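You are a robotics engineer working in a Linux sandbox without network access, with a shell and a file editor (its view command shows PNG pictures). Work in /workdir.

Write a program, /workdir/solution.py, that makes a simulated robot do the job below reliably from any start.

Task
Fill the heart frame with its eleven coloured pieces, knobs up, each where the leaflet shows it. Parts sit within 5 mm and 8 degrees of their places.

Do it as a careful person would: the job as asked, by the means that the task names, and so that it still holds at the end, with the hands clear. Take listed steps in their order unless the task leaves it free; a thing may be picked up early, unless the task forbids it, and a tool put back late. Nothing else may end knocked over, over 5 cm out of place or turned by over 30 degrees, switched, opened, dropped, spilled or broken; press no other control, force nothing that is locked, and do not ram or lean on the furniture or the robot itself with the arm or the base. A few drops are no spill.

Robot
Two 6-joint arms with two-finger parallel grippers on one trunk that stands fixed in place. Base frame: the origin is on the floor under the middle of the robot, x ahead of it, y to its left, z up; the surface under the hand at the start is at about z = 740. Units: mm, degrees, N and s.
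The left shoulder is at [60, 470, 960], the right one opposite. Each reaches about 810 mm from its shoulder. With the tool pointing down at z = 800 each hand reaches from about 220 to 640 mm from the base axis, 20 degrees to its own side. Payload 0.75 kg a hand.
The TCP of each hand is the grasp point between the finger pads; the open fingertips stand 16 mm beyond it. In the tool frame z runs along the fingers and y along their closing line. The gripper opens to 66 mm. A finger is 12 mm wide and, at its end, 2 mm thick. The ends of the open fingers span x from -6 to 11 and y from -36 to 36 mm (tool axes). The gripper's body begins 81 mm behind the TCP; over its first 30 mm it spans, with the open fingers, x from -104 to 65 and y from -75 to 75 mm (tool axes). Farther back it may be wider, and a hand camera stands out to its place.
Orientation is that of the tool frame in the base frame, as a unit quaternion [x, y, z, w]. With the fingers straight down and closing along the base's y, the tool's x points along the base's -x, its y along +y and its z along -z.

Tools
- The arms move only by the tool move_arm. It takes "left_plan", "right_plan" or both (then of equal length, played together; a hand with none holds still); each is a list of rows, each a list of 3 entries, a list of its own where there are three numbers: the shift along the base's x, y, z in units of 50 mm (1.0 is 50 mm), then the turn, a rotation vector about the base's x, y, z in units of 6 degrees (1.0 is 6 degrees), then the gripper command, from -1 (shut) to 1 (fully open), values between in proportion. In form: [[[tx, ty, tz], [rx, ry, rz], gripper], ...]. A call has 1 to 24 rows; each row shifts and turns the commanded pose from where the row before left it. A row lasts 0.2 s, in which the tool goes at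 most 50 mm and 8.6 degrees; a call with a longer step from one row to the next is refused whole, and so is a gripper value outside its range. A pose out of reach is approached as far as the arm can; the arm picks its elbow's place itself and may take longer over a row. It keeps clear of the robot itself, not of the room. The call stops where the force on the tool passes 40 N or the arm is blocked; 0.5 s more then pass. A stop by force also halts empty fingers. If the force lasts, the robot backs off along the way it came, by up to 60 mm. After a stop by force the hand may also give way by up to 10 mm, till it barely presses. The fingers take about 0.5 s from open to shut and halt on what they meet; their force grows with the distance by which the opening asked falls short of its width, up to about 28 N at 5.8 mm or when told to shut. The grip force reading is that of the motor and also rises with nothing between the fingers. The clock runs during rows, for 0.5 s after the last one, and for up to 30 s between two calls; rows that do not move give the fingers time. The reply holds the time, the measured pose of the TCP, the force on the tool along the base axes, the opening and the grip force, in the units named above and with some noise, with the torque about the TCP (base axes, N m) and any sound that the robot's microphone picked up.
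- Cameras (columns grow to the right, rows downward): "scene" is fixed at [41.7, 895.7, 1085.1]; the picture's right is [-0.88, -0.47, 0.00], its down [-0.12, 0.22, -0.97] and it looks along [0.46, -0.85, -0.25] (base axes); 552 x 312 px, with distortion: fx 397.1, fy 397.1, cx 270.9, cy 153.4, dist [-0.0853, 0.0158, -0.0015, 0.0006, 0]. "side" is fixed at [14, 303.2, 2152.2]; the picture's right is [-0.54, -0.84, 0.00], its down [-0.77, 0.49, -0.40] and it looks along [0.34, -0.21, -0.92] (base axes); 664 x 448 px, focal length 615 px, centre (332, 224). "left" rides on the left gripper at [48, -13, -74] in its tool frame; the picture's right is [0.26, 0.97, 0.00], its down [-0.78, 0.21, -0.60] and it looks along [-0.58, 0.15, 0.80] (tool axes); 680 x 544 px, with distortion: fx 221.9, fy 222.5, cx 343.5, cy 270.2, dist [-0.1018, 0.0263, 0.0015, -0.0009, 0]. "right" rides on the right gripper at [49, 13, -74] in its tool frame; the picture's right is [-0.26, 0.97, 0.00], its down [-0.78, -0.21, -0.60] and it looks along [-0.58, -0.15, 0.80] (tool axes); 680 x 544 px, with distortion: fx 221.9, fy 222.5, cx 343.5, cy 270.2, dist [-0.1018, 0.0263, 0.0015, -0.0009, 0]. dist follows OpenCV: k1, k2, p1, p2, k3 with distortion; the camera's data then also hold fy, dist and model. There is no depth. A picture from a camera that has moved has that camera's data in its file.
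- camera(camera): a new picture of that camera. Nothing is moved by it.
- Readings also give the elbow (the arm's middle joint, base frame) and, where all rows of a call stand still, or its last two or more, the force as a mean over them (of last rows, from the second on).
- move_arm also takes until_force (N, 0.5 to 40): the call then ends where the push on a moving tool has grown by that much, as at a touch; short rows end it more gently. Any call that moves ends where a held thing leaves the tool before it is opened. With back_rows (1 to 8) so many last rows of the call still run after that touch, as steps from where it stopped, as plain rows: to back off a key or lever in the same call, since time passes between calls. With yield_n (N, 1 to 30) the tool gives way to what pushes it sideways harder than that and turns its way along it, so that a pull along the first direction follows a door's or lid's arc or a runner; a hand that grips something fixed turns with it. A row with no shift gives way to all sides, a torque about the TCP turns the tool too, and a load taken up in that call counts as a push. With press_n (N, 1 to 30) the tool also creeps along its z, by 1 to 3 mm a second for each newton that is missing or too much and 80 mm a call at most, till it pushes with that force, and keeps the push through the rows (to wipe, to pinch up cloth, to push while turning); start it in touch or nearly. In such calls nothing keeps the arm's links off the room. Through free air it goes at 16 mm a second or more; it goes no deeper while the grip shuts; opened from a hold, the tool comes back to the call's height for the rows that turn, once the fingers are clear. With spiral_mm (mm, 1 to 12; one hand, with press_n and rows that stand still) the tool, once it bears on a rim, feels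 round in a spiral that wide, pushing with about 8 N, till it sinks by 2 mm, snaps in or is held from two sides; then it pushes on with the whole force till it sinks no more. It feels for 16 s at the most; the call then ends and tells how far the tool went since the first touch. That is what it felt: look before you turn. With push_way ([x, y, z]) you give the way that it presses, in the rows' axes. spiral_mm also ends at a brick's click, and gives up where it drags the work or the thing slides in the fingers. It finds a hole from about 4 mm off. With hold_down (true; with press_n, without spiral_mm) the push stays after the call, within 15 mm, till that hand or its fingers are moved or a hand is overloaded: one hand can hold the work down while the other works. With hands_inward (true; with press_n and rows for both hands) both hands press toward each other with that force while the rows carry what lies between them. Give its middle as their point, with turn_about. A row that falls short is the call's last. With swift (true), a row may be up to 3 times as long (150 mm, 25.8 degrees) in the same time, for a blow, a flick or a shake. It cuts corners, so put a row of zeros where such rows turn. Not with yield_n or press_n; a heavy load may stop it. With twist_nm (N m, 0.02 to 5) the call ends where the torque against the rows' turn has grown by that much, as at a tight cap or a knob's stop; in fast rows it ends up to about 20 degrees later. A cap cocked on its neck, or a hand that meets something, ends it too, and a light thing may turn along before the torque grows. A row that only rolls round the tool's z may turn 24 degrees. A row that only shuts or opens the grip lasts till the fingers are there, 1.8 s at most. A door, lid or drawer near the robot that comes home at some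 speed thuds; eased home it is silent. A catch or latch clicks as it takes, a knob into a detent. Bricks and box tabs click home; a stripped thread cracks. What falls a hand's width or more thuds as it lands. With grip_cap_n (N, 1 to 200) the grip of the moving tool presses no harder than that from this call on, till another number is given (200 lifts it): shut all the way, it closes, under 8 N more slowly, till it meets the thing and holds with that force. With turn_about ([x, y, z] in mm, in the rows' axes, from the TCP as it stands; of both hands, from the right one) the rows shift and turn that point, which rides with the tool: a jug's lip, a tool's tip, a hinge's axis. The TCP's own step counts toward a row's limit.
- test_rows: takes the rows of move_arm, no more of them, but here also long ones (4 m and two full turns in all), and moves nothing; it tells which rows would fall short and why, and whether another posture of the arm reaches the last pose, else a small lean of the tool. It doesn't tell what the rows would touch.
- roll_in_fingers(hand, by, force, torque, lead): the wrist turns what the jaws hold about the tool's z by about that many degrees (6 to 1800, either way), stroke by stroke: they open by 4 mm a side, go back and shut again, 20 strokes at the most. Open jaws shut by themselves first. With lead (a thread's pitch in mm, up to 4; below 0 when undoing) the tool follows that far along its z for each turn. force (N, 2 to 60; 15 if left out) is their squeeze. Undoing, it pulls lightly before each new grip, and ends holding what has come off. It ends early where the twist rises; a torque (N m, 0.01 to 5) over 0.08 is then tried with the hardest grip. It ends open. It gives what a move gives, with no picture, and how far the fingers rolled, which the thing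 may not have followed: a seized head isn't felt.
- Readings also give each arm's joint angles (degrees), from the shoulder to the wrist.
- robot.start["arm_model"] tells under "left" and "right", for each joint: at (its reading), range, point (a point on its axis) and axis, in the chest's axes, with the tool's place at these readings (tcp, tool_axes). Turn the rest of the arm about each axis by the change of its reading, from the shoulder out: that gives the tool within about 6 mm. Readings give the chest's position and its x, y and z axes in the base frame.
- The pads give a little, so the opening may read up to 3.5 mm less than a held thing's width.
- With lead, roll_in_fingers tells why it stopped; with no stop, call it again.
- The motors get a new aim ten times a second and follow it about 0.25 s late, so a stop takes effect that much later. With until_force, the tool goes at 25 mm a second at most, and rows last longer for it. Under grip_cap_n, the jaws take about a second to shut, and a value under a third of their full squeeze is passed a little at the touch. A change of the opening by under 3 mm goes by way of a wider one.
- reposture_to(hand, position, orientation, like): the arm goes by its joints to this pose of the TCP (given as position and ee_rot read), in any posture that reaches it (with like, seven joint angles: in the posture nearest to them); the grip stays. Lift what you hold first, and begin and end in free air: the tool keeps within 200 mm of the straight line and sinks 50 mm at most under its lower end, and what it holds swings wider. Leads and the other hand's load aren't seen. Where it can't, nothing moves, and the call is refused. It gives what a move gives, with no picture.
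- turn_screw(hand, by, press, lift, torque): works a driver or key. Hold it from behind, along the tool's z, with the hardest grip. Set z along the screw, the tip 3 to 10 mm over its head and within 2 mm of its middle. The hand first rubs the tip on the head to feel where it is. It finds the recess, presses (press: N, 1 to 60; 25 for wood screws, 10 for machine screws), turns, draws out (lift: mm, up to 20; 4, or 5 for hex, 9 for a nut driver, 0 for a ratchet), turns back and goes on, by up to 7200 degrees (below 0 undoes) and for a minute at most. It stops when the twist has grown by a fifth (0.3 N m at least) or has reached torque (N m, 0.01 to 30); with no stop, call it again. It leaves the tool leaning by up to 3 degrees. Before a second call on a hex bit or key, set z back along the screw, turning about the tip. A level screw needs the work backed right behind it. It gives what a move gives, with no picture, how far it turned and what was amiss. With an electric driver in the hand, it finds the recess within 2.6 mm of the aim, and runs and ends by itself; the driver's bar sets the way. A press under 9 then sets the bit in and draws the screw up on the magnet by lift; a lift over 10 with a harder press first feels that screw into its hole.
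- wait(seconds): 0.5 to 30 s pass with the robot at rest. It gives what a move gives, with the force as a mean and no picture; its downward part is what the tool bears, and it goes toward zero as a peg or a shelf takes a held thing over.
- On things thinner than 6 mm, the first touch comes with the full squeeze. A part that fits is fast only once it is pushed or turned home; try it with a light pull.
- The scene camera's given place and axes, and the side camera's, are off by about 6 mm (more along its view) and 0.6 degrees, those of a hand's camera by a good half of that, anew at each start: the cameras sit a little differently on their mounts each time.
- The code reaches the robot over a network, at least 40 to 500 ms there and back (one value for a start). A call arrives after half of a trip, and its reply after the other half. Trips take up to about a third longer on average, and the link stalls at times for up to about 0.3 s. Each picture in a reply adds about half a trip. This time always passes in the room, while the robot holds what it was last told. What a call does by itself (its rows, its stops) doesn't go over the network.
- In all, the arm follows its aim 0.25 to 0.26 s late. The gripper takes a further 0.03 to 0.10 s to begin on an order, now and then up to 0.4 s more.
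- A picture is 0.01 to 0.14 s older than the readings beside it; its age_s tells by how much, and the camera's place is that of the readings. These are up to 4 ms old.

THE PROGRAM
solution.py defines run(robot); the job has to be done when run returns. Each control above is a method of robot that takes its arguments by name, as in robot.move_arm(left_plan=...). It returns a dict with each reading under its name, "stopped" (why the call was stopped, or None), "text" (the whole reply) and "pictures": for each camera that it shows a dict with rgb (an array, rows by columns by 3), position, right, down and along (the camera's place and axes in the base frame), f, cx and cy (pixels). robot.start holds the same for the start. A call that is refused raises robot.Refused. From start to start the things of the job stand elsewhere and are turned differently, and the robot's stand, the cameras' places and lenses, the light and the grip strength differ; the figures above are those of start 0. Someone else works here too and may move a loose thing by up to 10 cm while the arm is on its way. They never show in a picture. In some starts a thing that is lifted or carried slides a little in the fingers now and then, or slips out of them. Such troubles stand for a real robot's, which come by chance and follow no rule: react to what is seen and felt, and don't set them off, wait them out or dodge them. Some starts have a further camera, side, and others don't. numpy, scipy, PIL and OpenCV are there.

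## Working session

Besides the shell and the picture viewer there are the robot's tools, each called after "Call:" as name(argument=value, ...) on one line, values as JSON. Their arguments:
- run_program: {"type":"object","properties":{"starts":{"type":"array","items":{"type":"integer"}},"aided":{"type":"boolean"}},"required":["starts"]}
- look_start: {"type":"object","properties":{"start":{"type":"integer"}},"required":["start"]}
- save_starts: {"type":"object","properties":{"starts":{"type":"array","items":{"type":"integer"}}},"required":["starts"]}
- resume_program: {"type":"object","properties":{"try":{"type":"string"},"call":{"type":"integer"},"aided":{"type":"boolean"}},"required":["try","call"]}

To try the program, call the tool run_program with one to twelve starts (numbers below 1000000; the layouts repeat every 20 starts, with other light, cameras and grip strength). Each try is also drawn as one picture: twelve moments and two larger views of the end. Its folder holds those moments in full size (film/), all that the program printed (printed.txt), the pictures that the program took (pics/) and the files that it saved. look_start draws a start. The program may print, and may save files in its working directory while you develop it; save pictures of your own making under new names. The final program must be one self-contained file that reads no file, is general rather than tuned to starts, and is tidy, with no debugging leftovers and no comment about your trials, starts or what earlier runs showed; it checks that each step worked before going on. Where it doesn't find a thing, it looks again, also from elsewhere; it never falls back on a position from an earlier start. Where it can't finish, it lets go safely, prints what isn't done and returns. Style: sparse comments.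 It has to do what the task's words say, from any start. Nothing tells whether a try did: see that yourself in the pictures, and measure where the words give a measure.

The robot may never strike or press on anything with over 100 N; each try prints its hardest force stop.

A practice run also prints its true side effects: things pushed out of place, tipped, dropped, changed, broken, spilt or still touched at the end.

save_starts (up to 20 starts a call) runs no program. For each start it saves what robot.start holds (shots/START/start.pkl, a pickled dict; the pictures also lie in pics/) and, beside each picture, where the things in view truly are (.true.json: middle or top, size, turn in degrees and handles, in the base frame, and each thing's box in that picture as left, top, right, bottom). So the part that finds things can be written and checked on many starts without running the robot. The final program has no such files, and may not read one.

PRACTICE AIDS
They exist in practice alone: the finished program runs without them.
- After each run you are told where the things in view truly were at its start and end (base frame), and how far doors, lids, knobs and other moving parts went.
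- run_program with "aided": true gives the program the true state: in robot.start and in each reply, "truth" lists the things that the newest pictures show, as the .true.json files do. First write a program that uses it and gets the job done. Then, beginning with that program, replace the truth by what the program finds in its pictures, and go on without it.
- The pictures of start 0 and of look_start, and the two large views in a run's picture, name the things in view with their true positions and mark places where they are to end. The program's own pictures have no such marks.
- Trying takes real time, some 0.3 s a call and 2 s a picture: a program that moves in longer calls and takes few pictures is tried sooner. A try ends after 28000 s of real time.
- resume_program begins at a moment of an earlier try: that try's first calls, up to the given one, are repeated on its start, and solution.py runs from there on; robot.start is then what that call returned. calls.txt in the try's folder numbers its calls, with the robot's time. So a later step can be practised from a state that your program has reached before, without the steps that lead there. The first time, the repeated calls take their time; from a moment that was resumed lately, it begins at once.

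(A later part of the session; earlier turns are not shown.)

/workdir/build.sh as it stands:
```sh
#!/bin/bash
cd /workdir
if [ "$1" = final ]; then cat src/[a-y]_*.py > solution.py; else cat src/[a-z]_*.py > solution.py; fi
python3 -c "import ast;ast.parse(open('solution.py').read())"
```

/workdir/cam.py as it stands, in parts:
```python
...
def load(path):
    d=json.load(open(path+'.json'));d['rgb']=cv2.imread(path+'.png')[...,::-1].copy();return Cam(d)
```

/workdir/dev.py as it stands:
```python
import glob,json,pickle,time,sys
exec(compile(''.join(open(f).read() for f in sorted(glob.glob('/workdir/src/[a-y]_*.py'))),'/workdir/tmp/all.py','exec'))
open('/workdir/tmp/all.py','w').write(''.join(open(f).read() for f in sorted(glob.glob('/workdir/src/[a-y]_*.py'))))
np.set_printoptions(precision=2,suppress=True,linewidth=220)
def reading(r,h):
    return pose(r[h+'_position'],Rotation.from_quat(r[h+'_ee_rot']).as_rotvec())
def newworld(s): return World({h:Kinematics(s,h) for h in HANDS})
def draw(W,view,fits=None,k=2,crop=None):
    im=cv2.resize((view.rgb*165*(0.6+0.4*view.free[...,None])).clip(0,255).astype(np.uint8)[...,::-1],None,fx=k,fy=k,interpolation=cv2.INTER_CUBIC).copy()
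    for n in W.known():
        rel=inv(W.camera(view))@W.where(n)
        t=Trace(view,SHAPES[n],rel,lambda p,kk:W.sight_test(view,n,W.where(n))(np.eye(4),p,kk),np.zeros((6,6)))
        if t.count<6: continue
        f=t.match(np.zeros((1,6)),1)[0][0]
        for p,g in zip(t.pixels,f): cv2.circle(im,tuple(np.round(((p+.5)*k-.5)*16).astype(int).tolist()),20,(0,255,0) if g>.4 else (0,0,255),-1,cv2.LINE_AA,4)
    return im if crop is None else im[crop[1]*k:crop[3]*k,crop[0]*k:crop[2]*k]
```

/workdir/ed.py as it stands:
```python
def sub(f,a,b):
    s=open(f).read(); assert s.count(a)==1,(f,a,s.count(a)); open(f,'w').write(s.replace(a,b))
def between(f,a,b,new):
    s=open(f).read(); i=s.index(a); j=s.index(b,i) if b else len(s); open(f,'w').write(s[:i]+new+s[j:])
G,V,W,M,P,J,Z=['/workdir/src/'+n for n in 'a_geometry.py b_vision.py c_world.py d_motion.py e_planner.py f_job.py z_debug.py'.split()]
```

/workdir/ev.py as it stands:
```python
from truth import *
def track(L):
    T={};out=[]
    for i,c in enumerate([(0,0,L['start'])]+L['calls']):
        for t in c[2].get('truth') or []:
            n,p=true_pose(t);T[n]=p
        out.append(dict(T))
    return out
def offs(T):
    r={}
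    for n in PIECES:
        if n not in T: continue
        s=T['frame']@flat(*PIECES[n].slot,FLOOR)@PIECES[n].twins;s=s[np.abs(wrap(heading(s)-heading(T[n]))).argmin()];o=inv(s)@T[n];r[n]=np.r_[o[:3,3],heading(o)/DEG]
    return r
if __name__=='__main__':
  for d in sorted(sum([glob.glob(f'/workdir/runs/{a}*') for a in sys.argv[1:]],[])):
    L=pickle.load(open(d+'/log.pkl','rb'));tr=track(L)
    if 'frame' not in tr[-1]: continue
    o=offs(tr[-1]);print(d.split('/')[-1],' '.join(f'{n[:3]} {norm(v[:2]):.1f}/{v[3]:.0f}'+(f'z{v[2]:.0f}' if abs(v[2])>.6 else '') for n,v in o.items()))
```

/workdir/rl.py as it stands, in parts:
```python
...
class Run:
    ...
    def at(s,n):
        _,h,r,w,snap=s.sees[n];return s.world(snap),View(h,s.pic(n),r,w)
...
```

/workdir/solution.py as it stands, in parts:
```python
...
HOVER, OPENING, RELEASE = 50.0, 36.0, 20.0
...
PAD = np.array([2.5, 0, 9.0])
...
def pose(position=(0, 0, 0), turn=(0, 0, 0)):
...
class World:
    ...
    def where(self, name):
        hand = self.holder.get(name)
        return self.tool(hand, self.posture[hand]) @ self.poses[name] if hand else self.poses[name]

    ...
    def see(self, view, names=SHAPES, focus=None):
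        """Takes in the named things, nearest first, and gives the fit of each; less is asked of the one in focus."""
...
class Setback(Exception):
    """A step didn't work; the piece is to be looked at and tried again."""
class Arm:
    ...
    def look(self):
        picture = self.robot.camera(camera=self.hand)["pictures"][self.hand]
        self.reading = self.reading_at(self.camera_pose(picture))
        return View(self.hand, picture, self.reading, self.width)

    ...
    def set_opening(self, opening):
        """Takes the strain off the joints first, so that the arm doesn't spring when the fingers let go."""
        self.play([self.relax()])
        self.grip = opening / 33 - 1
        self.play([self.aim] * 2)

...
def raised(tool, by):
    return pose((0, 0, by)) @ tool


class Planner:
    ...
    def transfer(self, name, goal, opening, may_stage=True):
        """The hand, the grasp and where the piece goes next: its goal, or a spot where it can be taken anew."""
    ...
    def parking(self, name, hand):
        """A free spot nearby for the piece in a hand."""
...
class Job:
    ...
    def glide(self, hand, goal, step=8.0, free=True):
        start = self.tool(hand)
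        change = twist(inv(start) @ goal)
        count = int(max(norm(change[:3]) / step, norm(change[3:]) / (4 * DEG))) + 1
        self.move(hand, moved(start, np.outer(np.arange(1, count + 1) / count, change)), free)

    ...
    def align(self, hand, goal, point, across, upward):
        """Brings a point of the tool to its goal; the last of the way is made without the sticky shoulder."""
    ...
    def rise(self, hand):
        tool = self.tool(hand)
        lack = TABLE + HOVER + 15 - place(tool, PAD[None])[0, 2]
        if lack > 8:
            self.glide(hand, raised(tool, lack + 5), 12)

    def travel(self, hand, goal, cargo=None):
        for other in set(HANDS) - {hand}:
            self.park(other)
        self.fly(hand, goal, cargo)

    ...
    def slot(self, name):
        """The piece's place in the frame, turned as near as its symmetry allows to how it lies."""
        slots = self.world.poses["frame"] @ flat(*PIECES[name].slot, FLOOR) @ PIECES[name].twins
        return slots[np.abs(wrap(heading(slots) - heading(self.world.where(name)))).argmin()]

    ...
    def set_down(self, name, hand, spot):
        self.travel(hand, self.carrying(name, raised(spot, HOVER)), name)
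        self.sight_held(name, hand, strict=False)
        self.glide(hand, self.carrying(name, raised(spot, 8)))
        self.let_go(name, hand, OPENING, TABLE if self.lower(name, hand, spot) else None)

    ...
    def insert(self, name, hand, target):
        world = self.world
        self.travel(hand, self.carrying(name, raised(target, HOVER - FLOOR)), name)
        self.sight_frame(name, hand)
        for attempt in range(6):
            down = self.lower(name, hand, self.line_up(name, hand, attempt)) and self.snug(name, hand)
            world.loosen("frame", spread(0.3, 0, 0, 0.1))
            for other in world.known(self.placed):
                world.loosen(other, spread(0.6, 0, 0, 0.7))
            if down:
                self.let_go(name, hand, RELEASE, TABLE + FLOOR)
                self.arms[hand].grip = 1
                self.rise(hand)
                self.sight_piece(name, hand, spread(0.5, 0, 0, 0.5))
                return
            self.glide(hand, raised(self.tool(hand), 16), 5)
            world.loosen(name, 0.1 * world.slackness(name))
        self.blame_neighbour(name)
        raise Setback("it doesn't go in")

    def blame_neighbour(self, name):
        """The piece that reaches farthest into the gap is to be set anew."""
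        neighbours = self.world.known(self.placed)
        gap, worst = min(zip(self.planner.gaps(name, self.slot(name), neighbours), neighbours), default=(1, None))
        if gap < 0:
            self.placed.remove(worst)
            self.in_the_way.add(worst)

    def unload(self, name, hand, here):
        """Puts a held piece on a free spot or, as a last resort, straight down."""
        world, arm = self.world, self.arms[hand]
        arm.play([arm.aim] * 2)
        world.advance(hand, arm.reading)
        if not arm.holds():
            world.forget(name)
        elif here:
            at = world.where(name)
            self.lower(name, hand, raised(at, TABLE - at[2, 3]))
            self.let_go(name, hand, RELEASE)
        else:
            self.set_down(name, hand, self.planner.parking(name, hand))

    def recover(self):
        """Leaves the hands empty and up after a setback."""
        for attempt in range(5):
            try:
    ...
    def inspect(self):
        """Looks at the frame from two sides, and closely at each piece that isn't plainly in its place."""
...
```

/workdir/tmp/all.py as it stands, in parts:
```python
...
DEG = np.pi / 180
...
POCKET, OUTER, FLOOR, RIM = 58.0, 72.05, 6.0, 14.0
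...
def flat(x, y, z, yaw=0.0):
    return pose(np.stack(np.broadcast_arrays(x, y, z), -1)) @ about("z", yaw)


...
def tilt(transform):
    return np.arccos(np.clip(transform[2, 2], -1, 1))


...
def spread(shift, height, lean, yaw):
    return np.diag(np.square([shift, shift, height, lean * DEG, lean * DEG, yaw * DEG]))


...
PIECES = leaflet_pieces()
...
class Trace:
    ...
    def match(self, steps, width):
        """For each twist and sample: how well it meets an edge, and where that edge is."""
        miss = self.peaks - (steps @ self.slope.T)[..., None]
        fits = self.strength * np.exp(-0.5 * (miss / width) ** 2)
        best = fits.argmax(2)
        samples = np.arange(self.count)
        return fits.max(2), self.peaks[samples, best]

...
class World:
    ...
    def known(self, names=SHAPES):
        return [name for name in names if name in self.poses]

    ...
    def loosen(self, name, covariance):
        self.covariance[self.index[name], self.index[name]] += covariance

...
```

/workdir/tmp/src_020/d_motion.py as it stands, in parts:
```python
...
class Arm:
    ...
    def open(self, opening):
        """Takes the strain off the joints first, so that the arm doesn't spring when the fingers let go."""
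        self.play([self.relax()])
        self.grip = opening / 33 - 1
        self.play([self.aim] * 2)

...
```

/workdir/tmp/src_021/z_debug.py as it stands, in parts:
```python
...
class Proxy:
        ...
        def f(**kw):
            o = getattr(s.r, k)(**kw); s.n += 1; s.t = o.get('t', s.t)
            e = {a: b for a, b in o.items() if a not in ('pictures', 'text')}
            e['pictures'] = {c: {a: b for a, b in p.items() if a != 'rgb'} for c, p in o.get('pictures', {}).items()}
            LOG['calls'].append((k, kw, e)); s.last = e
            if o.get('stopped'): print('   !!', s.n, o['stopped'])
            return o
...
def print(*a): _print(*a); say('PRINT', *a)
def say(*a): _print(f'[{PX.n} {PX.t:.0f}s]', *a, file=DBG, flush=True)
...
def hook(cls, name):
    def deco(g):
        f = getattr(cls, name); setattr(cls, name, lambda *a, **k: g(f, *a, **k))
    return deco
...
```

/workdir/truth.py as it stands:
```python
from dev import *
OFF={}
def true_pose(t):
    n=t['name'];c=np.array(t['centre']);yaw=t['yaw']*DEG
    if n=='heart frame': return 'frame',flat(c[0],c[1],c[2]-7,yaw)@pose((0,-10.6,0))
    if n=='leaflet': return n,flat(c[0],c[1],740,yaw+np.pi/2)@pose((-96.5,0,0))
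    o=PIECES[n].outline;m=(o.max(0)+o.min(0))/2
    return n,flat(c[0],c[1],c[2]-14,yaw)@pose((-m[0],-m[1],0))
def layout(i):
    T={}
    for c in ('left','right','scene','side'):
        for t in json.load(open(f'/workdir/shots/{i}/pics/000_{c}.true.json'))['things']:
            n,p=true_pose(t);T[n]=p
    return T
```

View /workdir/tmp/a.png

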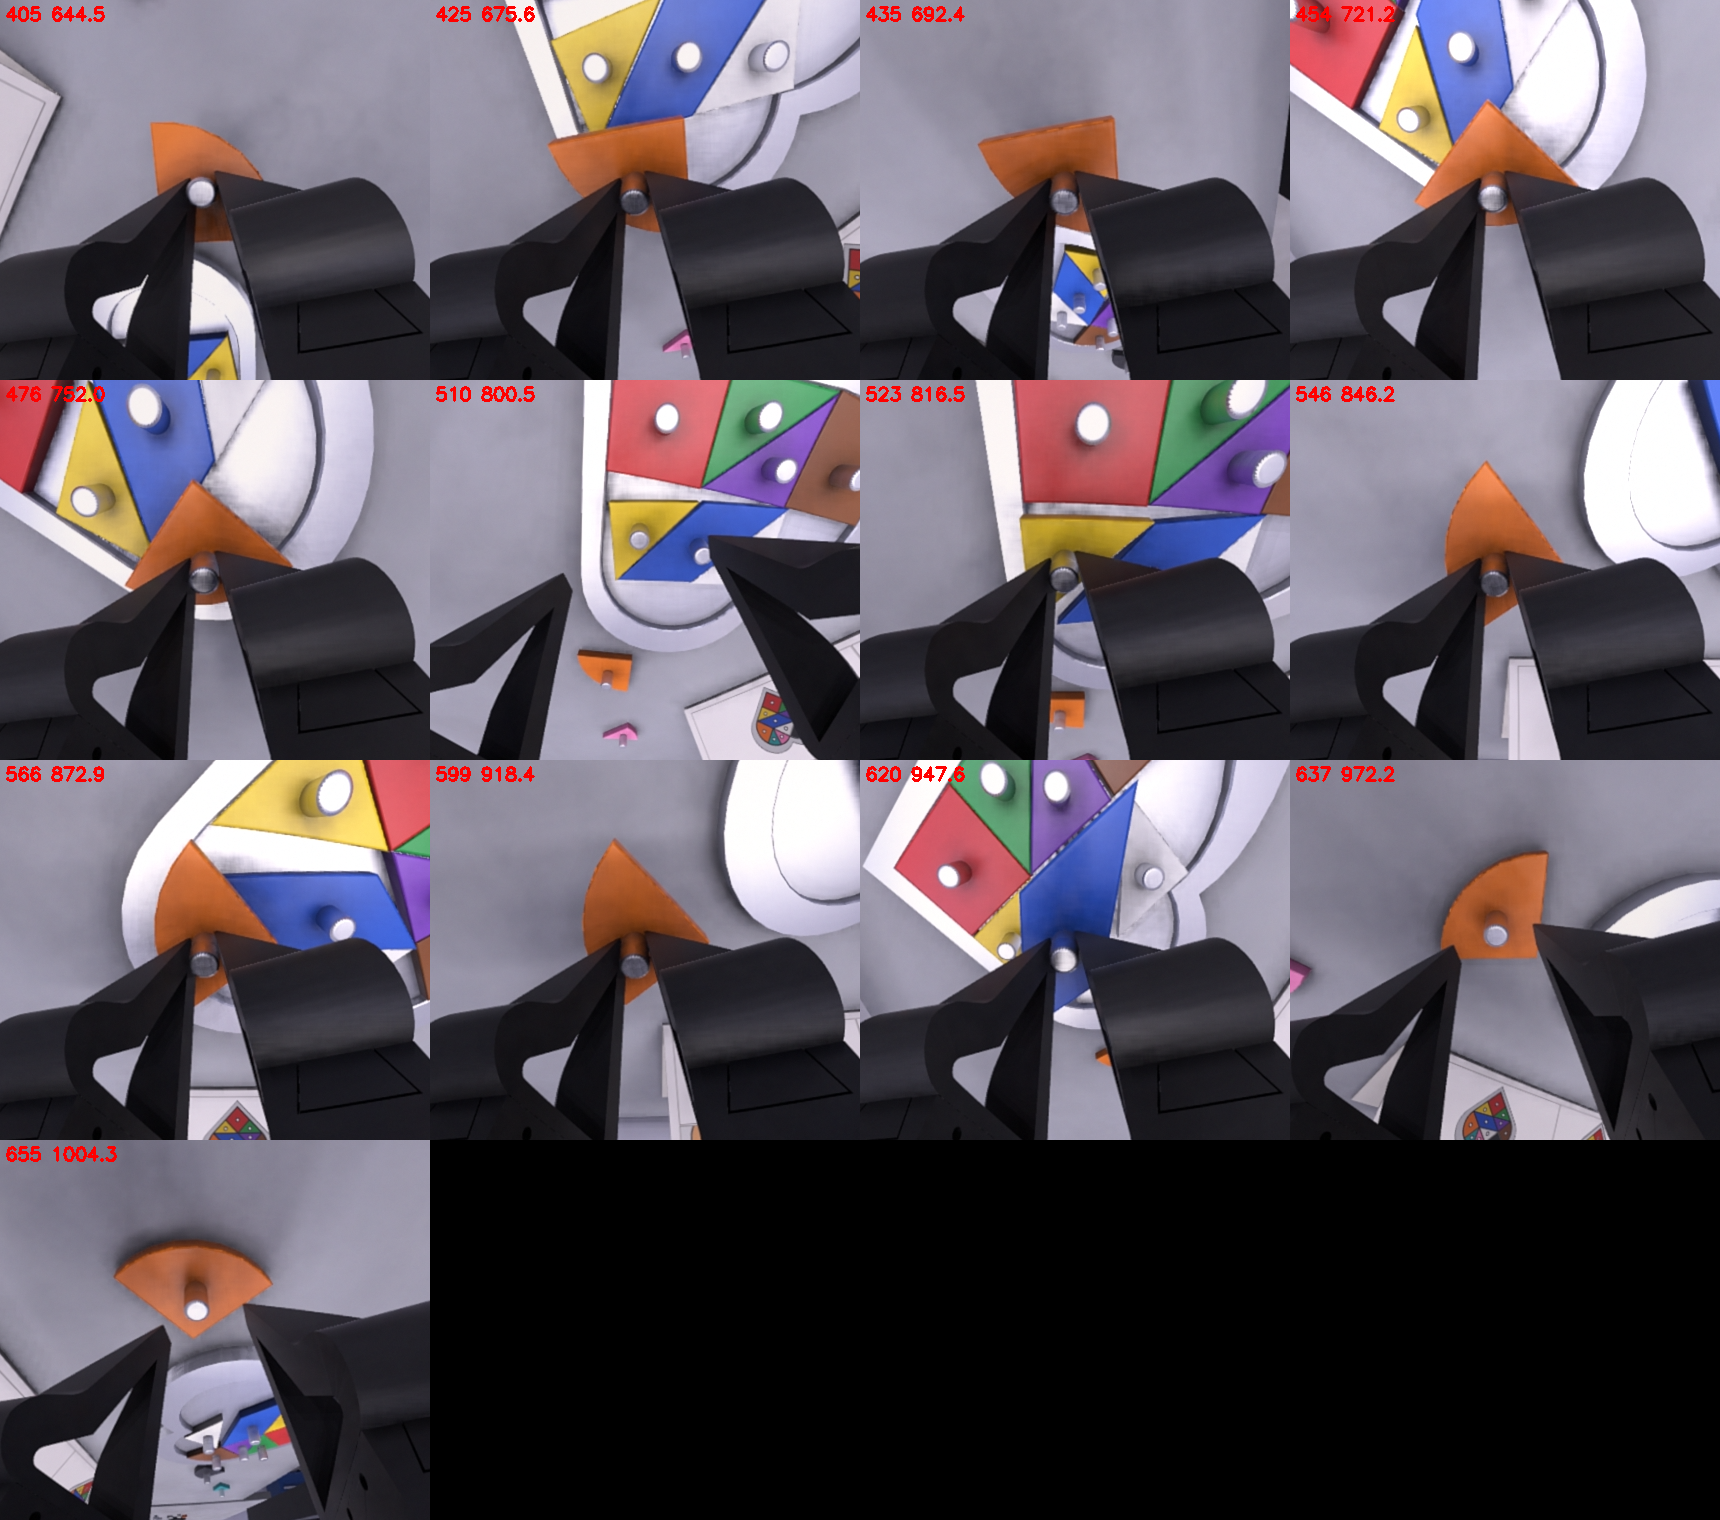

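```bash
cd /workdir && cat > tmp/e5.py <<'EOF'
import sys;sys.path.insert(0,'/workdir')
from ed import *
sub(J,'''        self.blame_neighbour(name)
        raise Setback("it doesn't go in")
''','''        self.set_down(name, hand, self.planner.parking(name, hand))
        self.inspect()
        self.blame_neighbour(name)
        raise Setback("it doesn't go in")
''')
EOF
python3 tmp/e5.py; cat > tmp/sab3.py <<'EOF'


# ---- fault injection (dev only): shove placed pieces without telling the world
DONE = set()
RNG = np.random.default_rng()
SHOVE = {str(RNG.choice(['brown quadrant', 'orange quadrant'])): str(RNG.choice(['yellow triangle', 'blue rhomboid', 'purple triangle'])), 'pink wedge': 'teal wedge'}
@hook(Job, 'advance')
def _(f, s, name):
    if name in SHOVE and name not in DONE and SHOVE[name] in s.placed:
        DONE.add(name); other = SHOVE[name]; w = s.world
        hand, grasp, _, _ = s.planner.transfer(other, s.slot(other), 24, False)
        a = s.arms[hand]; a.grip = 24 / 33 - 1
        tool = w.where(other) @ grasp
        s.travel(hand, raised(tool, HOVER)); w.see(a.look()); tool = w.where(other) @ grasp
        s.glide(hand, raised(tool, 22)); w.see(a.look()); tool = w.where(other) @ grasp
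        s.align(hand, raised(tool, 22), PAD, 1.5, 4); s.glide(hand, tool); a.set_opening(0)
        way = w.poses['frame'][:3, :2] @ ((-7, -1) if other == 'teal wedge' else (RNG.uniform(3, 8) * (1 if other != 'yellow triangle' else -0.3), 11))
        say('PRINT SABOTAGE shove', other, way)
        s.glide(hand, pose(way) @ tool, 3, free=False); a.set_opening(20); s.glide(hand, raised(s.tool(hand), 24), 5); s.rise(hand)
    f(s, name)
EOF
./build.sh && cat tmp/sab3.py >> solution.py
```

```text
(no output)
```

Call:
run_program(starts=[130,131,132,133], aided=true)

```text
start 130: the program ran to its end; ended at 794 s after 572 calls; force stops 0; side effects: none; picture: runs/023_start130/film.png
truly, at the start (base frame, mm): heart frame middle [514.0, -98.0, 747.0], turned -97.0 degrees; red square middle [662.0, -480.0, 754.0], turned 115.0 degrees; yellow triangle middle [379.0, 126.0, 754.0], turned -141.0 degrees; blue rhomboid middle [384.0, 362.0, 754.0], turned 172.0 degrees; white triangle middle [547.0, -549.0, 754.0], turned 136.0 degrees; green triangle middle [630.0, 115.0, 754.0], turned 28.0 degrees; purple triangle middle [475.0, -300.0, 754.0], turned 108.0 degrees; orange quadrant middle [648.0, 302.0, 754.0], turned 154.0 degrees; teal wedge middle [504.0, 268.0, 754.0], turned -110.0 degrees; pink wedge middle [568.0, -311.0, 754.0], turned 1.0 degrees; black quadrant middle [480.0, 140.0, 754.0], turned -82.0 degrees; brown quadrant middle [370.0, -312.0, 754.0], turned -45.0 degrees
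truly, at the end (base frame, mm): heart frame middle [514.0, -98.0, 747.0], turned -97.0 degrees; red square middle [462.0, -92.0, 760.0], turned 83.0 degrees; yellow triangle middle [477.0, -134.0, 760.0], turned -97.0 degrees; blue rhomboid middle [524.0, -119.0, 760.0], turned 84.0 degrees; white triangle middle [566.0, -104.0, 760.0], turned -97.0 degrees; green triangle middle [488.0, -54.0, 760.0], turned -97.0 degrees; purple triangle middle [528.0, -60.0, 760.0], turned -98.0 degrees; orange quadrant middle [536.0, -172.0, 760.0], turned -97.0 degrees; teal wedge middle [566.0, -167.0, 760.0], turned -96.0 degrees; pink wedge middle [571.0, -126.0, 760.0], turned -97.0 degrees; black quadrant middle [578.0, -64.0, 762.0], turned -97.0 degrees; brown quadrant middle [552.0, -33.0, 760.0], turned -98.0 degrees
brown quadrant: the frame wasn't where it was
All eleven pieces are in place.

start 131: the program ran to its end; ended at 784 s after 505 calls; force stops 0; side effects: none; picture: runs/023_start131/film.png
truly, at the start (base frame, mm): heart frame middle [455.0, -92.0, 747.0], turned 7.0 degrees; red square middle [523.0, -525.0, 754.0], turned -165.0 degrees; yellow triangle middle [332.0, 104.0, 754.0], turned -170.0 degrees; blue rhomboid middle [546.0, 350.0, 754.0], turned 143.0 degrees; white triangle middle [314.0, -457.0, 754.0], turned 99.0 degrees; green triangle middle [517.0, 143.0, 754.0], turned -104.0 degrees; purple triangle middle [413.0, -283.0, 754.0], turned 80.0 degrees; orange quadrant middle [666.0, 203.0, 754.0], turned 168.0 degrees; teal wedge middle [438.0, 246.0, 754.0], turned 167.0 degrees; pink wedge middle [525.0, -372.0, 754.0], turned -118.0 degrees; black quadrant middle [353.0, 194.0, 754.0], turned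 95.0 degrees; brown quadrant middle [305.0, -303.0, 754.0], turned 157.0 degrees; leaflet middle [730.0, -81.0, 873.0], turned -86.0 degrees
truly, at the end (base frame, mm): heart frame middle [455.0, -92.0, 747.0], turned 7.0 degrees; red square middle [462.0, -144.0, 760.0], turned -173.0 degrees; yellow triangle middle [499.0, -118.0, 760.0], turned 7.0 degrees; blue rhomboid middle [474.0, -81.0, 760.0], turned -173.0 degrees; white triangle middle [445.0, -43.0, 760.0], turned 8.0 degrees; green triangle middle [419.0, -129.0, 760.0], turned 7.0 degrees; purple triangle middle [413.0, -89.0, 760.0], turned 7.0 degrees; orange quadrant middle [521.0, -54.0, 760.0], turned 4.0 degrees; teal wedge middle [511.0, -26.0, 760.0], turned 4.0 degrees; pink wedge middle [470.0, -29.0, 760.0], turned 7.0 degrees; black quadrant middle [406.0, -39.0, 760.0], turned 8.0 degrees; brown quadrant middle [381.0, -72.0, 760.0], turned 9.0 degrees
orange quadrant: the frame wasn't where it was
All eleven pieces are in place.

start 132: the program ran to its end; ended at 870 s after 646 calls; force stops 0; side effects: none; picture: runs/023_start132/film.png
truly, at the start (base frame, mm): heart frame middle [411.0, -106.0, 747.0], turned -91.0 degrees; red square middle [569.0, -347.0, 754.0], turned -95.0 degrees; yellow triangle middle [337.0, 125.0, 754.0], turned -108.0 degrees; blue rhomboid middle [462.0, 258.0, 754.0], turned -64.0 degrees; white triangle middle [552.0, -448.0, 754.0], turned -32.0 degrees; green triangle middle [527.0, 103.0, 754.0], turned -113.0 degrees; purple triangle middle [305.0, -493.0, 754.0], turned 48.0 degrees; orange quadrant middle [588.0, 320.0, 754.0], turned -95.0 degrees; teal wedge middle [328.0, 220.0, 754.0], turned 21.0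 degrees; pink wedge middle [470.0, -305.0, 754.0], turned 51.0 degrees; black quadrant middle [430.0, 100.0, 754.0], turned -116.0 degrees; brown quadrant middle [342.0, -339.0, 754.0], turned 0.0 degrees; leaflet middle [691.0, -49.0, 873.0], turned -87.0 degrees
truly, at the end (base frame, mm): heart frame middle [411.0, -106.0, 747.0], turned -91.0 degrees; red square middle [358.0, -105.0, 760.0], turned -91.0 degrees; yellow triangle middle [378.0, -146.0, 760.0], turned -91.0 degrees; blue rhomboid middle [419.0, -126.0, 760.0], turned -91.0 degrees; white triangle middle [460.0, -104.0, 760.0], turned -92.0 degrees; green triangle middle [380.0, -65.0, 760.0], turned -91.0 degrees; purple triangle middle [421.0, -64.0, 760.0], turned -91.0 degrees; orange quadrant middle [439.0, -176.0, 760.0], turned -91.0 degrees; teal wedge middle [469.0, -168.0, 760.0], turned -91.0 degrees; pink wedge middle [471.0, -128.0, 760.0], turned -91.0 degrees; black quadrant middle [472.0, -65.0, 760.0], turned -89.0 degrees; brown quadrant middle [443.0, -36.0, 760.0], turned -90.0 degrees
orange quadrant: it doesn't go in
All eleven pieces are in place.

start 133: the program ran to its end; ended at 854 s after 598 calls; force stops 0; side effects: none; picture: runs/023_start133/film.png
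truly, at the start (base frame, mm): heart frame middle [439.0, -84.0, 747.0], turned -80.0 degrees; red square middle [658.0, -363.0, 754.0], turned 87.0 degrees; yellow triangle middle [340.0, 136.0, 754.0], turned -2.0 degrees; blue rhomboid middle [551.0, 330.0, 754.0], turned -90.0 degrees; white triangle middle [425.0, -432.0, 754.0], turned -174.0 degrees; green triangle middle [575.0, 152.0, 754.0], turned -129.0 degrees; purple triangle middle [448.0, -316.0, 754.0], turned 85.0 degrees; orange quadrant middle [407.0, 313.0, 754.0], turned 158.0 degrees; teal wedge middle [302.0, 233.0, 754.0], turned 65.0 degrees; pink wedge middle [543.0, -295.0, 754.0], turned -45.0 degrees; black quadrant middle [459.0, 145.0, 754.0], turned 61.0 degrees; brown quadrant middle [335.0, -300.0, 754.0], turned 8.0 degrees
truly, at the end (base frame, mm): heart frame middle [439.0, -84.0, 747.0], turned -80.0 degrees; red square middle [388.0, -92.0, 760.0], turned 100.0 degrees; yellow triangle middle [414.0, -129.0, 760.0], turned -80.0 degrees; blue rhomboid middle [453.0, -101.0, 760.0], turned -81.0 degrees; white triangle middle [490.0, -74.0, 760.0], turned -81.0 degrees; green triangle middle [401.0, -49.0, 760.0], turned -80.0 degrees; purple triangle middle [442.0, -40.0, 760.0], turned -82.0 degrees; orange quadrant middle [481.0, -148.0, 760.0], turned -80.0 degrees; teal wedge middle [509.0, -133.0, 760.0], turned -80.0 degrees; pink wedge middle [502.0, -94.0, 760.0], turned -80.0 degrees; black quadrant middle [492.0, -32.0, 760.0], turned -80.0 degrees; brown quadrant middle [458.0, -9.0, 760.0], turned -81.0 degrees
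yellow triangle: it slipped out
   !! 112 stopped in row 1 (right hand): the held thing left the tool; the commanded pose is now the measured one
recovering: the right arm was stopped (stopped in row 1 (right hand): the held thing left the tool; the commanded pose is now the measured one)
All eleven pieces are in place.
```

```bash
cd /workdir; python3 ev.py 023; for s in 130 131 132 133; do echo == $s; grep -E 'SABOT|INSPECT|find |PRINT|BLOCKED|DONE' runs/023_start$s/debug.txt | sed -n '/SABOT/,$p' | cut -c1-130 | awk '/BLOCKED/{b++;next}{if(b)print "   blocked x" b; b=0; print}' | head -45; done
```

```text
023_start130 red 0.8/-0 gre 0.5/-0 yel 1.5/-0 pur 1.6/-1 blu 2.7/1 whi 1.6/-0 bro 1.1/-1 ora 0.8/-0 bla 0.6/-0z2 tea 0.7/1 pin 0.3/-0
023_start131 red 1.0/0 gre 1.5/0 yel 0.5/0 pur 1.7/0 blu 1.3/0 whi 4.0/1 bro 2.0/2 ora 1.0/-3 bla 1.6/1 tea 2.6/-3 pin 2.2/0
023_start132 red 1.4/-0 gre 0.9/-0 yel 1.4/-0 pur 1.3/-0 blu 1.7/-0 whi 3.5/-1 bro 0.5/1 ora 1.3/-0 bla 1.5/2 tea 0.8/-0 pin 0.7/-0
023_start133 red 1.0/-0 gre 0.3/0 yel 1.8/0 pur 2.2/-2 blu 1.6/-1 whi 1.6/-1 bro 1.5/-1 ora 0.3/0 bla 2.0/0 tea 1.2/0 pin 0.6/0
== 130
[244 349s] PRINT SABOTAGE shove yellow triangle [11.1  0.1 -0. ]
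[272 387s] find frame 272 [501.2 -98.3 740.  -97.2   0. ]
[272 387s] PRINT brown quadrant: the frame wasn't where it was
[310 436s] DONE brown quadrant [ 0.8 -1.4  0.1 -0.9  0. ]
[371 523s] DONE orange quadrant [1.  0.6 0.1 0.9 0. ]
[437 608s] DONE black quadrant [-1.2  0.4  0.2 -0.1  0. ]
[483 674s] DONE teal wedge [1.4 0.1 0.2 0.6 0. ]
[491 683s] PRINT SABOTAGE shove teal wedge [-0.1  7.1  0. ]
[536 734s] DONE pink wedge [-0.4  0.   0.3  0.6  0.1]
[540 744s] INSPECT red 1.6 gre 1.1 yel! 4.9 pur 1.9 blu 2.5 whi 1.4 bro 1.5 ora 1.4 bla 2.8 tea 1.1 pin 0.5
[566 774s] DONE yellow triangle [ 0.4 -0.9  0.3  0.3  0.1]
[571 789s] INSPECT red 1.5 gre 1.0 yel 1.3 pur 1.8 blu 2.6 whi 1.3 bro 1.3 ora 1.4 bla 3.0 tea 1.0 pin 0.7
[572 794s] PRINT All eleven pieces are in place.
== 131
[239 384s] PRINT SABOTAGE shove yellow triangle [-3.4 10.6  0. ]
[273 431s] DONE brown quadrant [-1.  -0.3 -0.   0.1  0. ]
[312 501s] find frame 312 [ 451.6 -100.9  740.     7.6    0. ]
[312 501s] PRINT orange quadrant: the frame wasn't where it was
   blocked x1
[361 573s] DONE orange quadrant [1.5 0.  0.1 0.2 0. ]
[393 619s] DONE black quadrant [ 2.  -1.8  0.1  2.1  0. ]
   blocked x1
[426 667s] DONE teal wedge [ 2.6 -1.2  0.1 -2.8  0.1]
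[436 685s] PRINT SABOTAGE shove teal wedge [-6.8 -1.9 -0. ]
   blocked x1
[498 767s] DONE pink wedge [ 2.4  0.2  0.1 -0.3  0. ]
[504 779s] INSPECT red 1.2 gre 1.5 yel 1.4 pur 1.8 blu 2.3 whi 2.0 bro 1.2 ora 2.3 bla 1.8 tea 3.4 pin 2.2
[505 784s] PRINT All eleven pieces are in place.
== 132
[214 309s] PRINT SABOTAGE shove purple triangle [10.9 -5.5 -0. ]
[253 354s] DONE brown quadrant [-0.6  1.   0.2  0.7  0. ]
   blocked x6
[359 501s] INSPECT red 1.1 gre 1.0 yel 0.9 pur! 5.7 blu! 5.5 whi! 4.1 bro 0.9 ora! 111.4 bla! 169.3 tea! 415.5 pin! 163.1
[359 501s] PRINT orange quadrant: it doesn't go in
[382 530s] DONE purple triangle [-1.3 -0.4  0.3 -0.6  0.1]
[410 562s] DONE blue rhomboid [0.1 1.4 0.3 0.3 0.1]
   blocked x1
[449 608s] DONE white triangle [-2.1  0.1  0.4  0.9  0.1]
[485 646s] DONE orange quadrant [ 0.7 -0.2  0.4  0.2  0.1]
[539 719s] DONE black quadrant [-0.4  1.1  0.4  1.3  0.1]
[588 791s] DONE teal wedge [ 1.1  0.1  0.4 -0.8  0.1]
[595 799s] PRINT SABOTAGE shove teal wedge [-0.8  7.   0. ]
   blocked x1
[641 858s] DONE pink wedge [-0.3  0.9  0.4  0.6  0.1]
[645 866s] INSPECT red 1.4 gre 1.3 yel 1.5 pur 1.6 blu 1.7 whi 3.7 bro 1.1 ora 1.2 bla 1.6 tea 0.9 pin 1.0
[646 870s] PRINT All eleven pieces are in place.
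== 133
[343 491s] PRINT SABOTAGE shove blue rhomboid [11.4 -1.4 -0. ]
   blocked x2
[427 608s] DONE orange quadrant [-0.9  0.8  0.3  0.5  0.1]
   blocked x2
[489 698s] DONE black quadrant [-1.   0.6  0.3  0.9  0.1]
[539 774s] DONE teal wedge [0.6 1.4 0.4 0.2 0.1]
[548 790s] PRINT SABOTAGE shove teal wedge [-2.1  6.8  0. ]
   blocked x1
[593 842s] DONE pink wedge [-0.5  1.6  0.4  0.5  0.1]
[597 849s] INSPECT red 1.3 gre 1.5 yel 1.5 pur 1.6 blu 0.8 whi 0.6 bro 1.2 ora 0.9 bla 1.4 tea 1.2 pin 1.3
[598 854s] PRINT All eleven pieces are in place.
```

```bash
cd /workdir && cat > tmp/st.py <<'EOF'
import sys;sys.path.insert(0,'/workdir')
from truth import *
from ev import track,offs
A={n:[] for n in PIECES}
for d in sorted(sum([glob.glob(f'/workdir/runs/{a}*') for a in ('010','014','015','016','017','020','022','023')],[])):
    L=pickle.load(open(d+'/log.pkl','rb'));T=track(L)[-1]
    for n in PIECES:
        s=T['frame']@flat(*PIECES[n].slot,FLOOR);o=inv(s)@T[n]
        if norm(o[:3,3])<10: A[n].append(o[:3,3])
for n,a in A.items():
    a=np.array(a);r=norm(a,axis=1);print(f'{n:16} n={len(a)} mean {a[:,0].mean():5.1f} {a[:,1].mean():5.1f} sd {a[:,0].std():.1f} {a[:,1].std():.1f}  r mean {r.mean():.1f} top',np.sort(r)[-4:].round(1),'zmax',a[:,2].max().round(1))
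L=pickle.load(open('/workdir/runs/023_start130/log.pkl','rb'));last=None
for i,c in enumerate(L['calls']):
    for t in c[2].get('truth') or []:
        if t['name']=='black quadrant' and i>425 and (t['centre'],t['tilt'])!=last: last=t['centre'],t['tilt'];print(i+1,last)
EOF
python3 tmp/st.py
```

```text
red square       n=42 mean  -0.1  -0.6 sd 0.5 0.5  r mean 0.9 top [1.4 1.5 1.6 1.7] zmax 0.0
green triangle   n=41 mean   0.6  -0.6 sd 0.6 0.5  r mean 1.1 top [1.8 1.8 1.9 2.1] zmax 0.0
yellow triangle  n=42 mean  -0.5  -0.7 sd 0.7 0.7  r mean 1.2 top [2.1 2.2 2.4 2.5] zmax 0.0
purple triangle  n=42 mean  -0.3  -1.0 sd 0.9 0.7  r mean 1.5 top [2.2 2.2 2.3 2.3] zmax 0.0
blue rhomboid    n=42 mean  -0.7  -1.0 sd 0.8 1.0  r mean 1.7 top [2.7 2.8 2.9 3.1] zmax 0.0
white triangle   n=41 mean  -0.1  -1.1 sd 1.3 1.1  r mean 1.8 top [3.1 3.3 3.5 4. ] zmax 0.0
brown quadrant   n=42 mean   0.0  -0.3 sd 0.7 1.0  r mean 1.1 top [2.  2.2 2.3 2.5] zmax 0.0
orange quadrant  n=41 mean   0.1  -0.9 sd 0.7 0.9  r mean 1.3 top [2.3 2.4 2.4 3.1] zmax 0.0
black quadrant   n=42 mean   0.1   0.0 sd 1.0 0.8  r mean 1.2 top [2.1 2.2 2.4 2.9] zmax 2.0
teal wedge       n=42 mean   0.7  -0.2 sd 1.2 0.9  r mean 1.5 top [2.4 2.6 2.8 2.9] zmax 0.0
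pink wedge       n=41 mean  -0.2   0.1 sd 1.2 0.8  r mean 1.3 top [2.4 2.4 2.6 2.7] zmax 0.0
427 ([580.0, -65.0, 767.0], 0)
428 ([580.0, -64.0, 766.0], 1)
429 ([579.0, -64.0, 766.0], 1)
430 ([579.0, -65.0, 765.0], 2)
431 ([579.0, -65.0, 764.0], 4)
432 ([578.0, -64.0, 762.0], 6)
434 ([578.0, -64.0, 762.0], 7)
492 ([578.0, -64.0, 762.0], 6)
```

```bash
cd /workdir && awk -F'[[ ]' '$2>=412 && $2<=438' runs/023_start130/debug.txt | cut -c1-220; cat > tmp/tilt.py <<'EOF'
import sys,re;sys.path.insert(0,'/workdir')
from rl import *
for d in sorted(sum([glob.glob(f'/workdir/runs/{a}*') for a in sys.argv[1:]],[])):
    R=Run(d.split('/')[-1].replace('_start','.'))
    n=[int(re.match(r'\[(\d+)',l).group(1)) for l in open(d+'/debug.txt') if 'INSPECT' in l][-1]
    ns=[k for k in sorted(R.sees) if k<=n][-4:]
    ns=[k for k in ns if R.sees[k][2][2,3]>860 and not R.sees[k][4]['holder']][-2:]
    W,_=R.at(ns[0]);names=W.known(PIECES)
    for m in names: W.loosen(m,spread(0.5,1.5,3,0.5))
    for k in ns: W.see(R.at(k)[1])
    print(d[-12:],' '.join('%s %.0f/%.0f'%(m[:3],tilt(o:=inv(W.poses['frame'])@W.poses[m])/DEG,o[2,3]-6) for m in names),flush=True)
EOF
export OMP_NUM_THREADS=1; python3 tmp/tilt.py 023 022 020 016 015
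```

```text
[415 585s]   align 4 [-0.5 -3.8 -4.7 -0.4  0.9  0.1] -> [ 0.5 -0.6  1.3  0.  -0.   0. ]
[416 585s]   see r fra83 blu67 whi69 pur81 gre91 bla82 bro85 lea94 tea86 | bla off [-1.1  0.5 11.7  0.5  0.1] held [13.7 -0.1 29.9]
[420 590s]   align 4 [ 1.  -0.2  2.3  0.1  0.   0. ] -> [ 1.2  0.1  3.6  0.1 -0.1 -0.2]
[421 590s]   see r fra82 blu64 whi75 pur79 gre91 bla81 bro88 lea93 tea86 | bla off [-0.4  0.2  9.9  0.6  0.1] held [13.7 -0.1 29.9]
[425 594s]   align 4 [1.1 0.7 4.1 0.1 0.  0.4] -> [-0.4  0.2 -1.5  0.2 -0.   0.1]
[428 598s]   lower 3 OK [-0.7  0.6  1.8  0.2  0.3] [-15.0, -11.7, 10.4]
[432 603s]   lower 3 OK [-0.1 -0.4  1.5  0.3  0.1] [-14.1, -12.1, 11.8]
[437 608s]   see r fra87 blu75 whi84(s4) pur86 gre92 bla53 bro90 lea91
[437 608s] DONE black quadrant [-1.2  0.4  0.2 -0.1  0. ]
[437 608s] PLAN teal wedge left lean 0 stage [ 350.    0.  740. -110.    0.] from [ 507.4  270.2  740.  -109.4    0.1]
015_start107 red 2/0 gre 2/1 yel 2/1 pur 2/0 blu 1/2 whi 0/1 bro 0/-0 ora 1/1 bla 0/1 tea 1/-0 pin 0/-0
015_start112 red 1/2 gre 1/-2 yel 4/2 pur 1/-2 blu 2/2 whi 1/-0 bro 1/0 ora 3/1 bla 1/1 tea 2/2 pin 1/1
015_start113 red 1/2 yel 1/1 pur 1/-1 blu 1/-1 whi 1/-1 bro 1/-0 ora 3/2 bla 2/1 tea 2/1 pin 1/0
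015_start114 red 2/1 gre 2/-1 yel 1/2 pur 2/-1 blu 3/3 whi 0/-1 bro 1/-1 ora 2/1 bla 3/2 tea 3/3 pin 1/1
015_start115 red 1/2 gre 2/2 yel 2/0 pur 1/-1 blu 0/3 whi 1/0 bro 1/1 ora 1/2 bla 2/1 tea 1/0 pin 0/0
015_start116 red 1/1 gre 2/0 yel 1/0 pur 2/-1 blu 2/3 whi 2/2 bro 1/1 ora 2/1 bla 1/-1 tea 2/2 pin 2/0
015_start117 red 1/2 gre 1/0 yel 2/1 pur 2/-2 blu 1/3 whi 1/1 bro 2/0 ora 1/1 bla 3/2 tea 2/1 pin 2/3
015_start118 red 2/2 gre 3/-2 yel 3/2 pur 2/-2 blu 0/1 whi 1/0 bro 4/-1 ora 1/1 bla 4/3 tea 2/1 pin 2/1
015_start119 red 1/-0 gre 2/0 yel 1/0 pur 1/-1 blu 1/1 whi 1/1 bro 1/0 ora 3/2 bla 1/0 tea 2/1 pin 2/1
016_start113 red 1/3 gre 2/-1 yel 2/0 pur 1/-1 blu 2/5 whi 1/-1 bro 1/-1 ora 2/2 bla 1/1 tea 2/2 pin 2/1
020_start123 red 2/-0 gre 1/-0 yel 1/1 pur 1/-2 blu 1/1 whi 1/0 bro 1/0 ora 2/3 bla 1/0 tea 1/1 pin 2/-0
020_start124 red 2/2 gre 1/-0 yel 1/0 pur 2/0 blu 1/2 whi 0/1 bro 2/0 ora 0/0 bla 1/1 tea 1/-1 pin 2/2
020_start125 red 1/-1 gre 2/0 yel 1/1 pur 2/-3 blu 1/-2 whi 1/0 bro 1/-1 ora 1/1 bla 1/2 tea 1/0 pin 2/1
020_start126 red 1/2 gre 2/-1 yel 1/-1 pur 1/-3 blu 1/1 whi 20/17 bro 0/-0 ora 1/0 bla 1/1 tea 2/1 pin 114/9
022_start346 red 1/2 gre 1/-2 yel 3/1 pur 1/-1 blu 1/2 whi 0/-0 bro 2/2 ora 2/1 bla 1/1 tea 3/1 pin 0/1
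023_start130 red 2/-0 gre 1/-0 yel 1/1 pur 2/-1 blu 1/1 whi 0/-0 bro 1/0 ora 1/1 bla 3/3 tea 1/1 pin 0/1
023_start131 red 1/2 gre 1/-0 yel 2/1 pur 2/0 blu 1/1 whi 4/2 bro 3/1 ora 1/0 bla 2/1 tea 2/1 pin 1/0
023_start132 red 1/2 gre 2/1 yel 1/1 pur 1/-1 blu 1/0 whi 0/-1 bro 2/-0 ora 3/2 bla 1/1 tea 2/1 pin 2/2
023_start133 red 1/3 gre 1/1 yel 1/1 pur 0/-1 blu 1/1 whi 1/-0 bro 1/0 ora 2/1 bla 2/1 tea 2/1 pin 2/0
```

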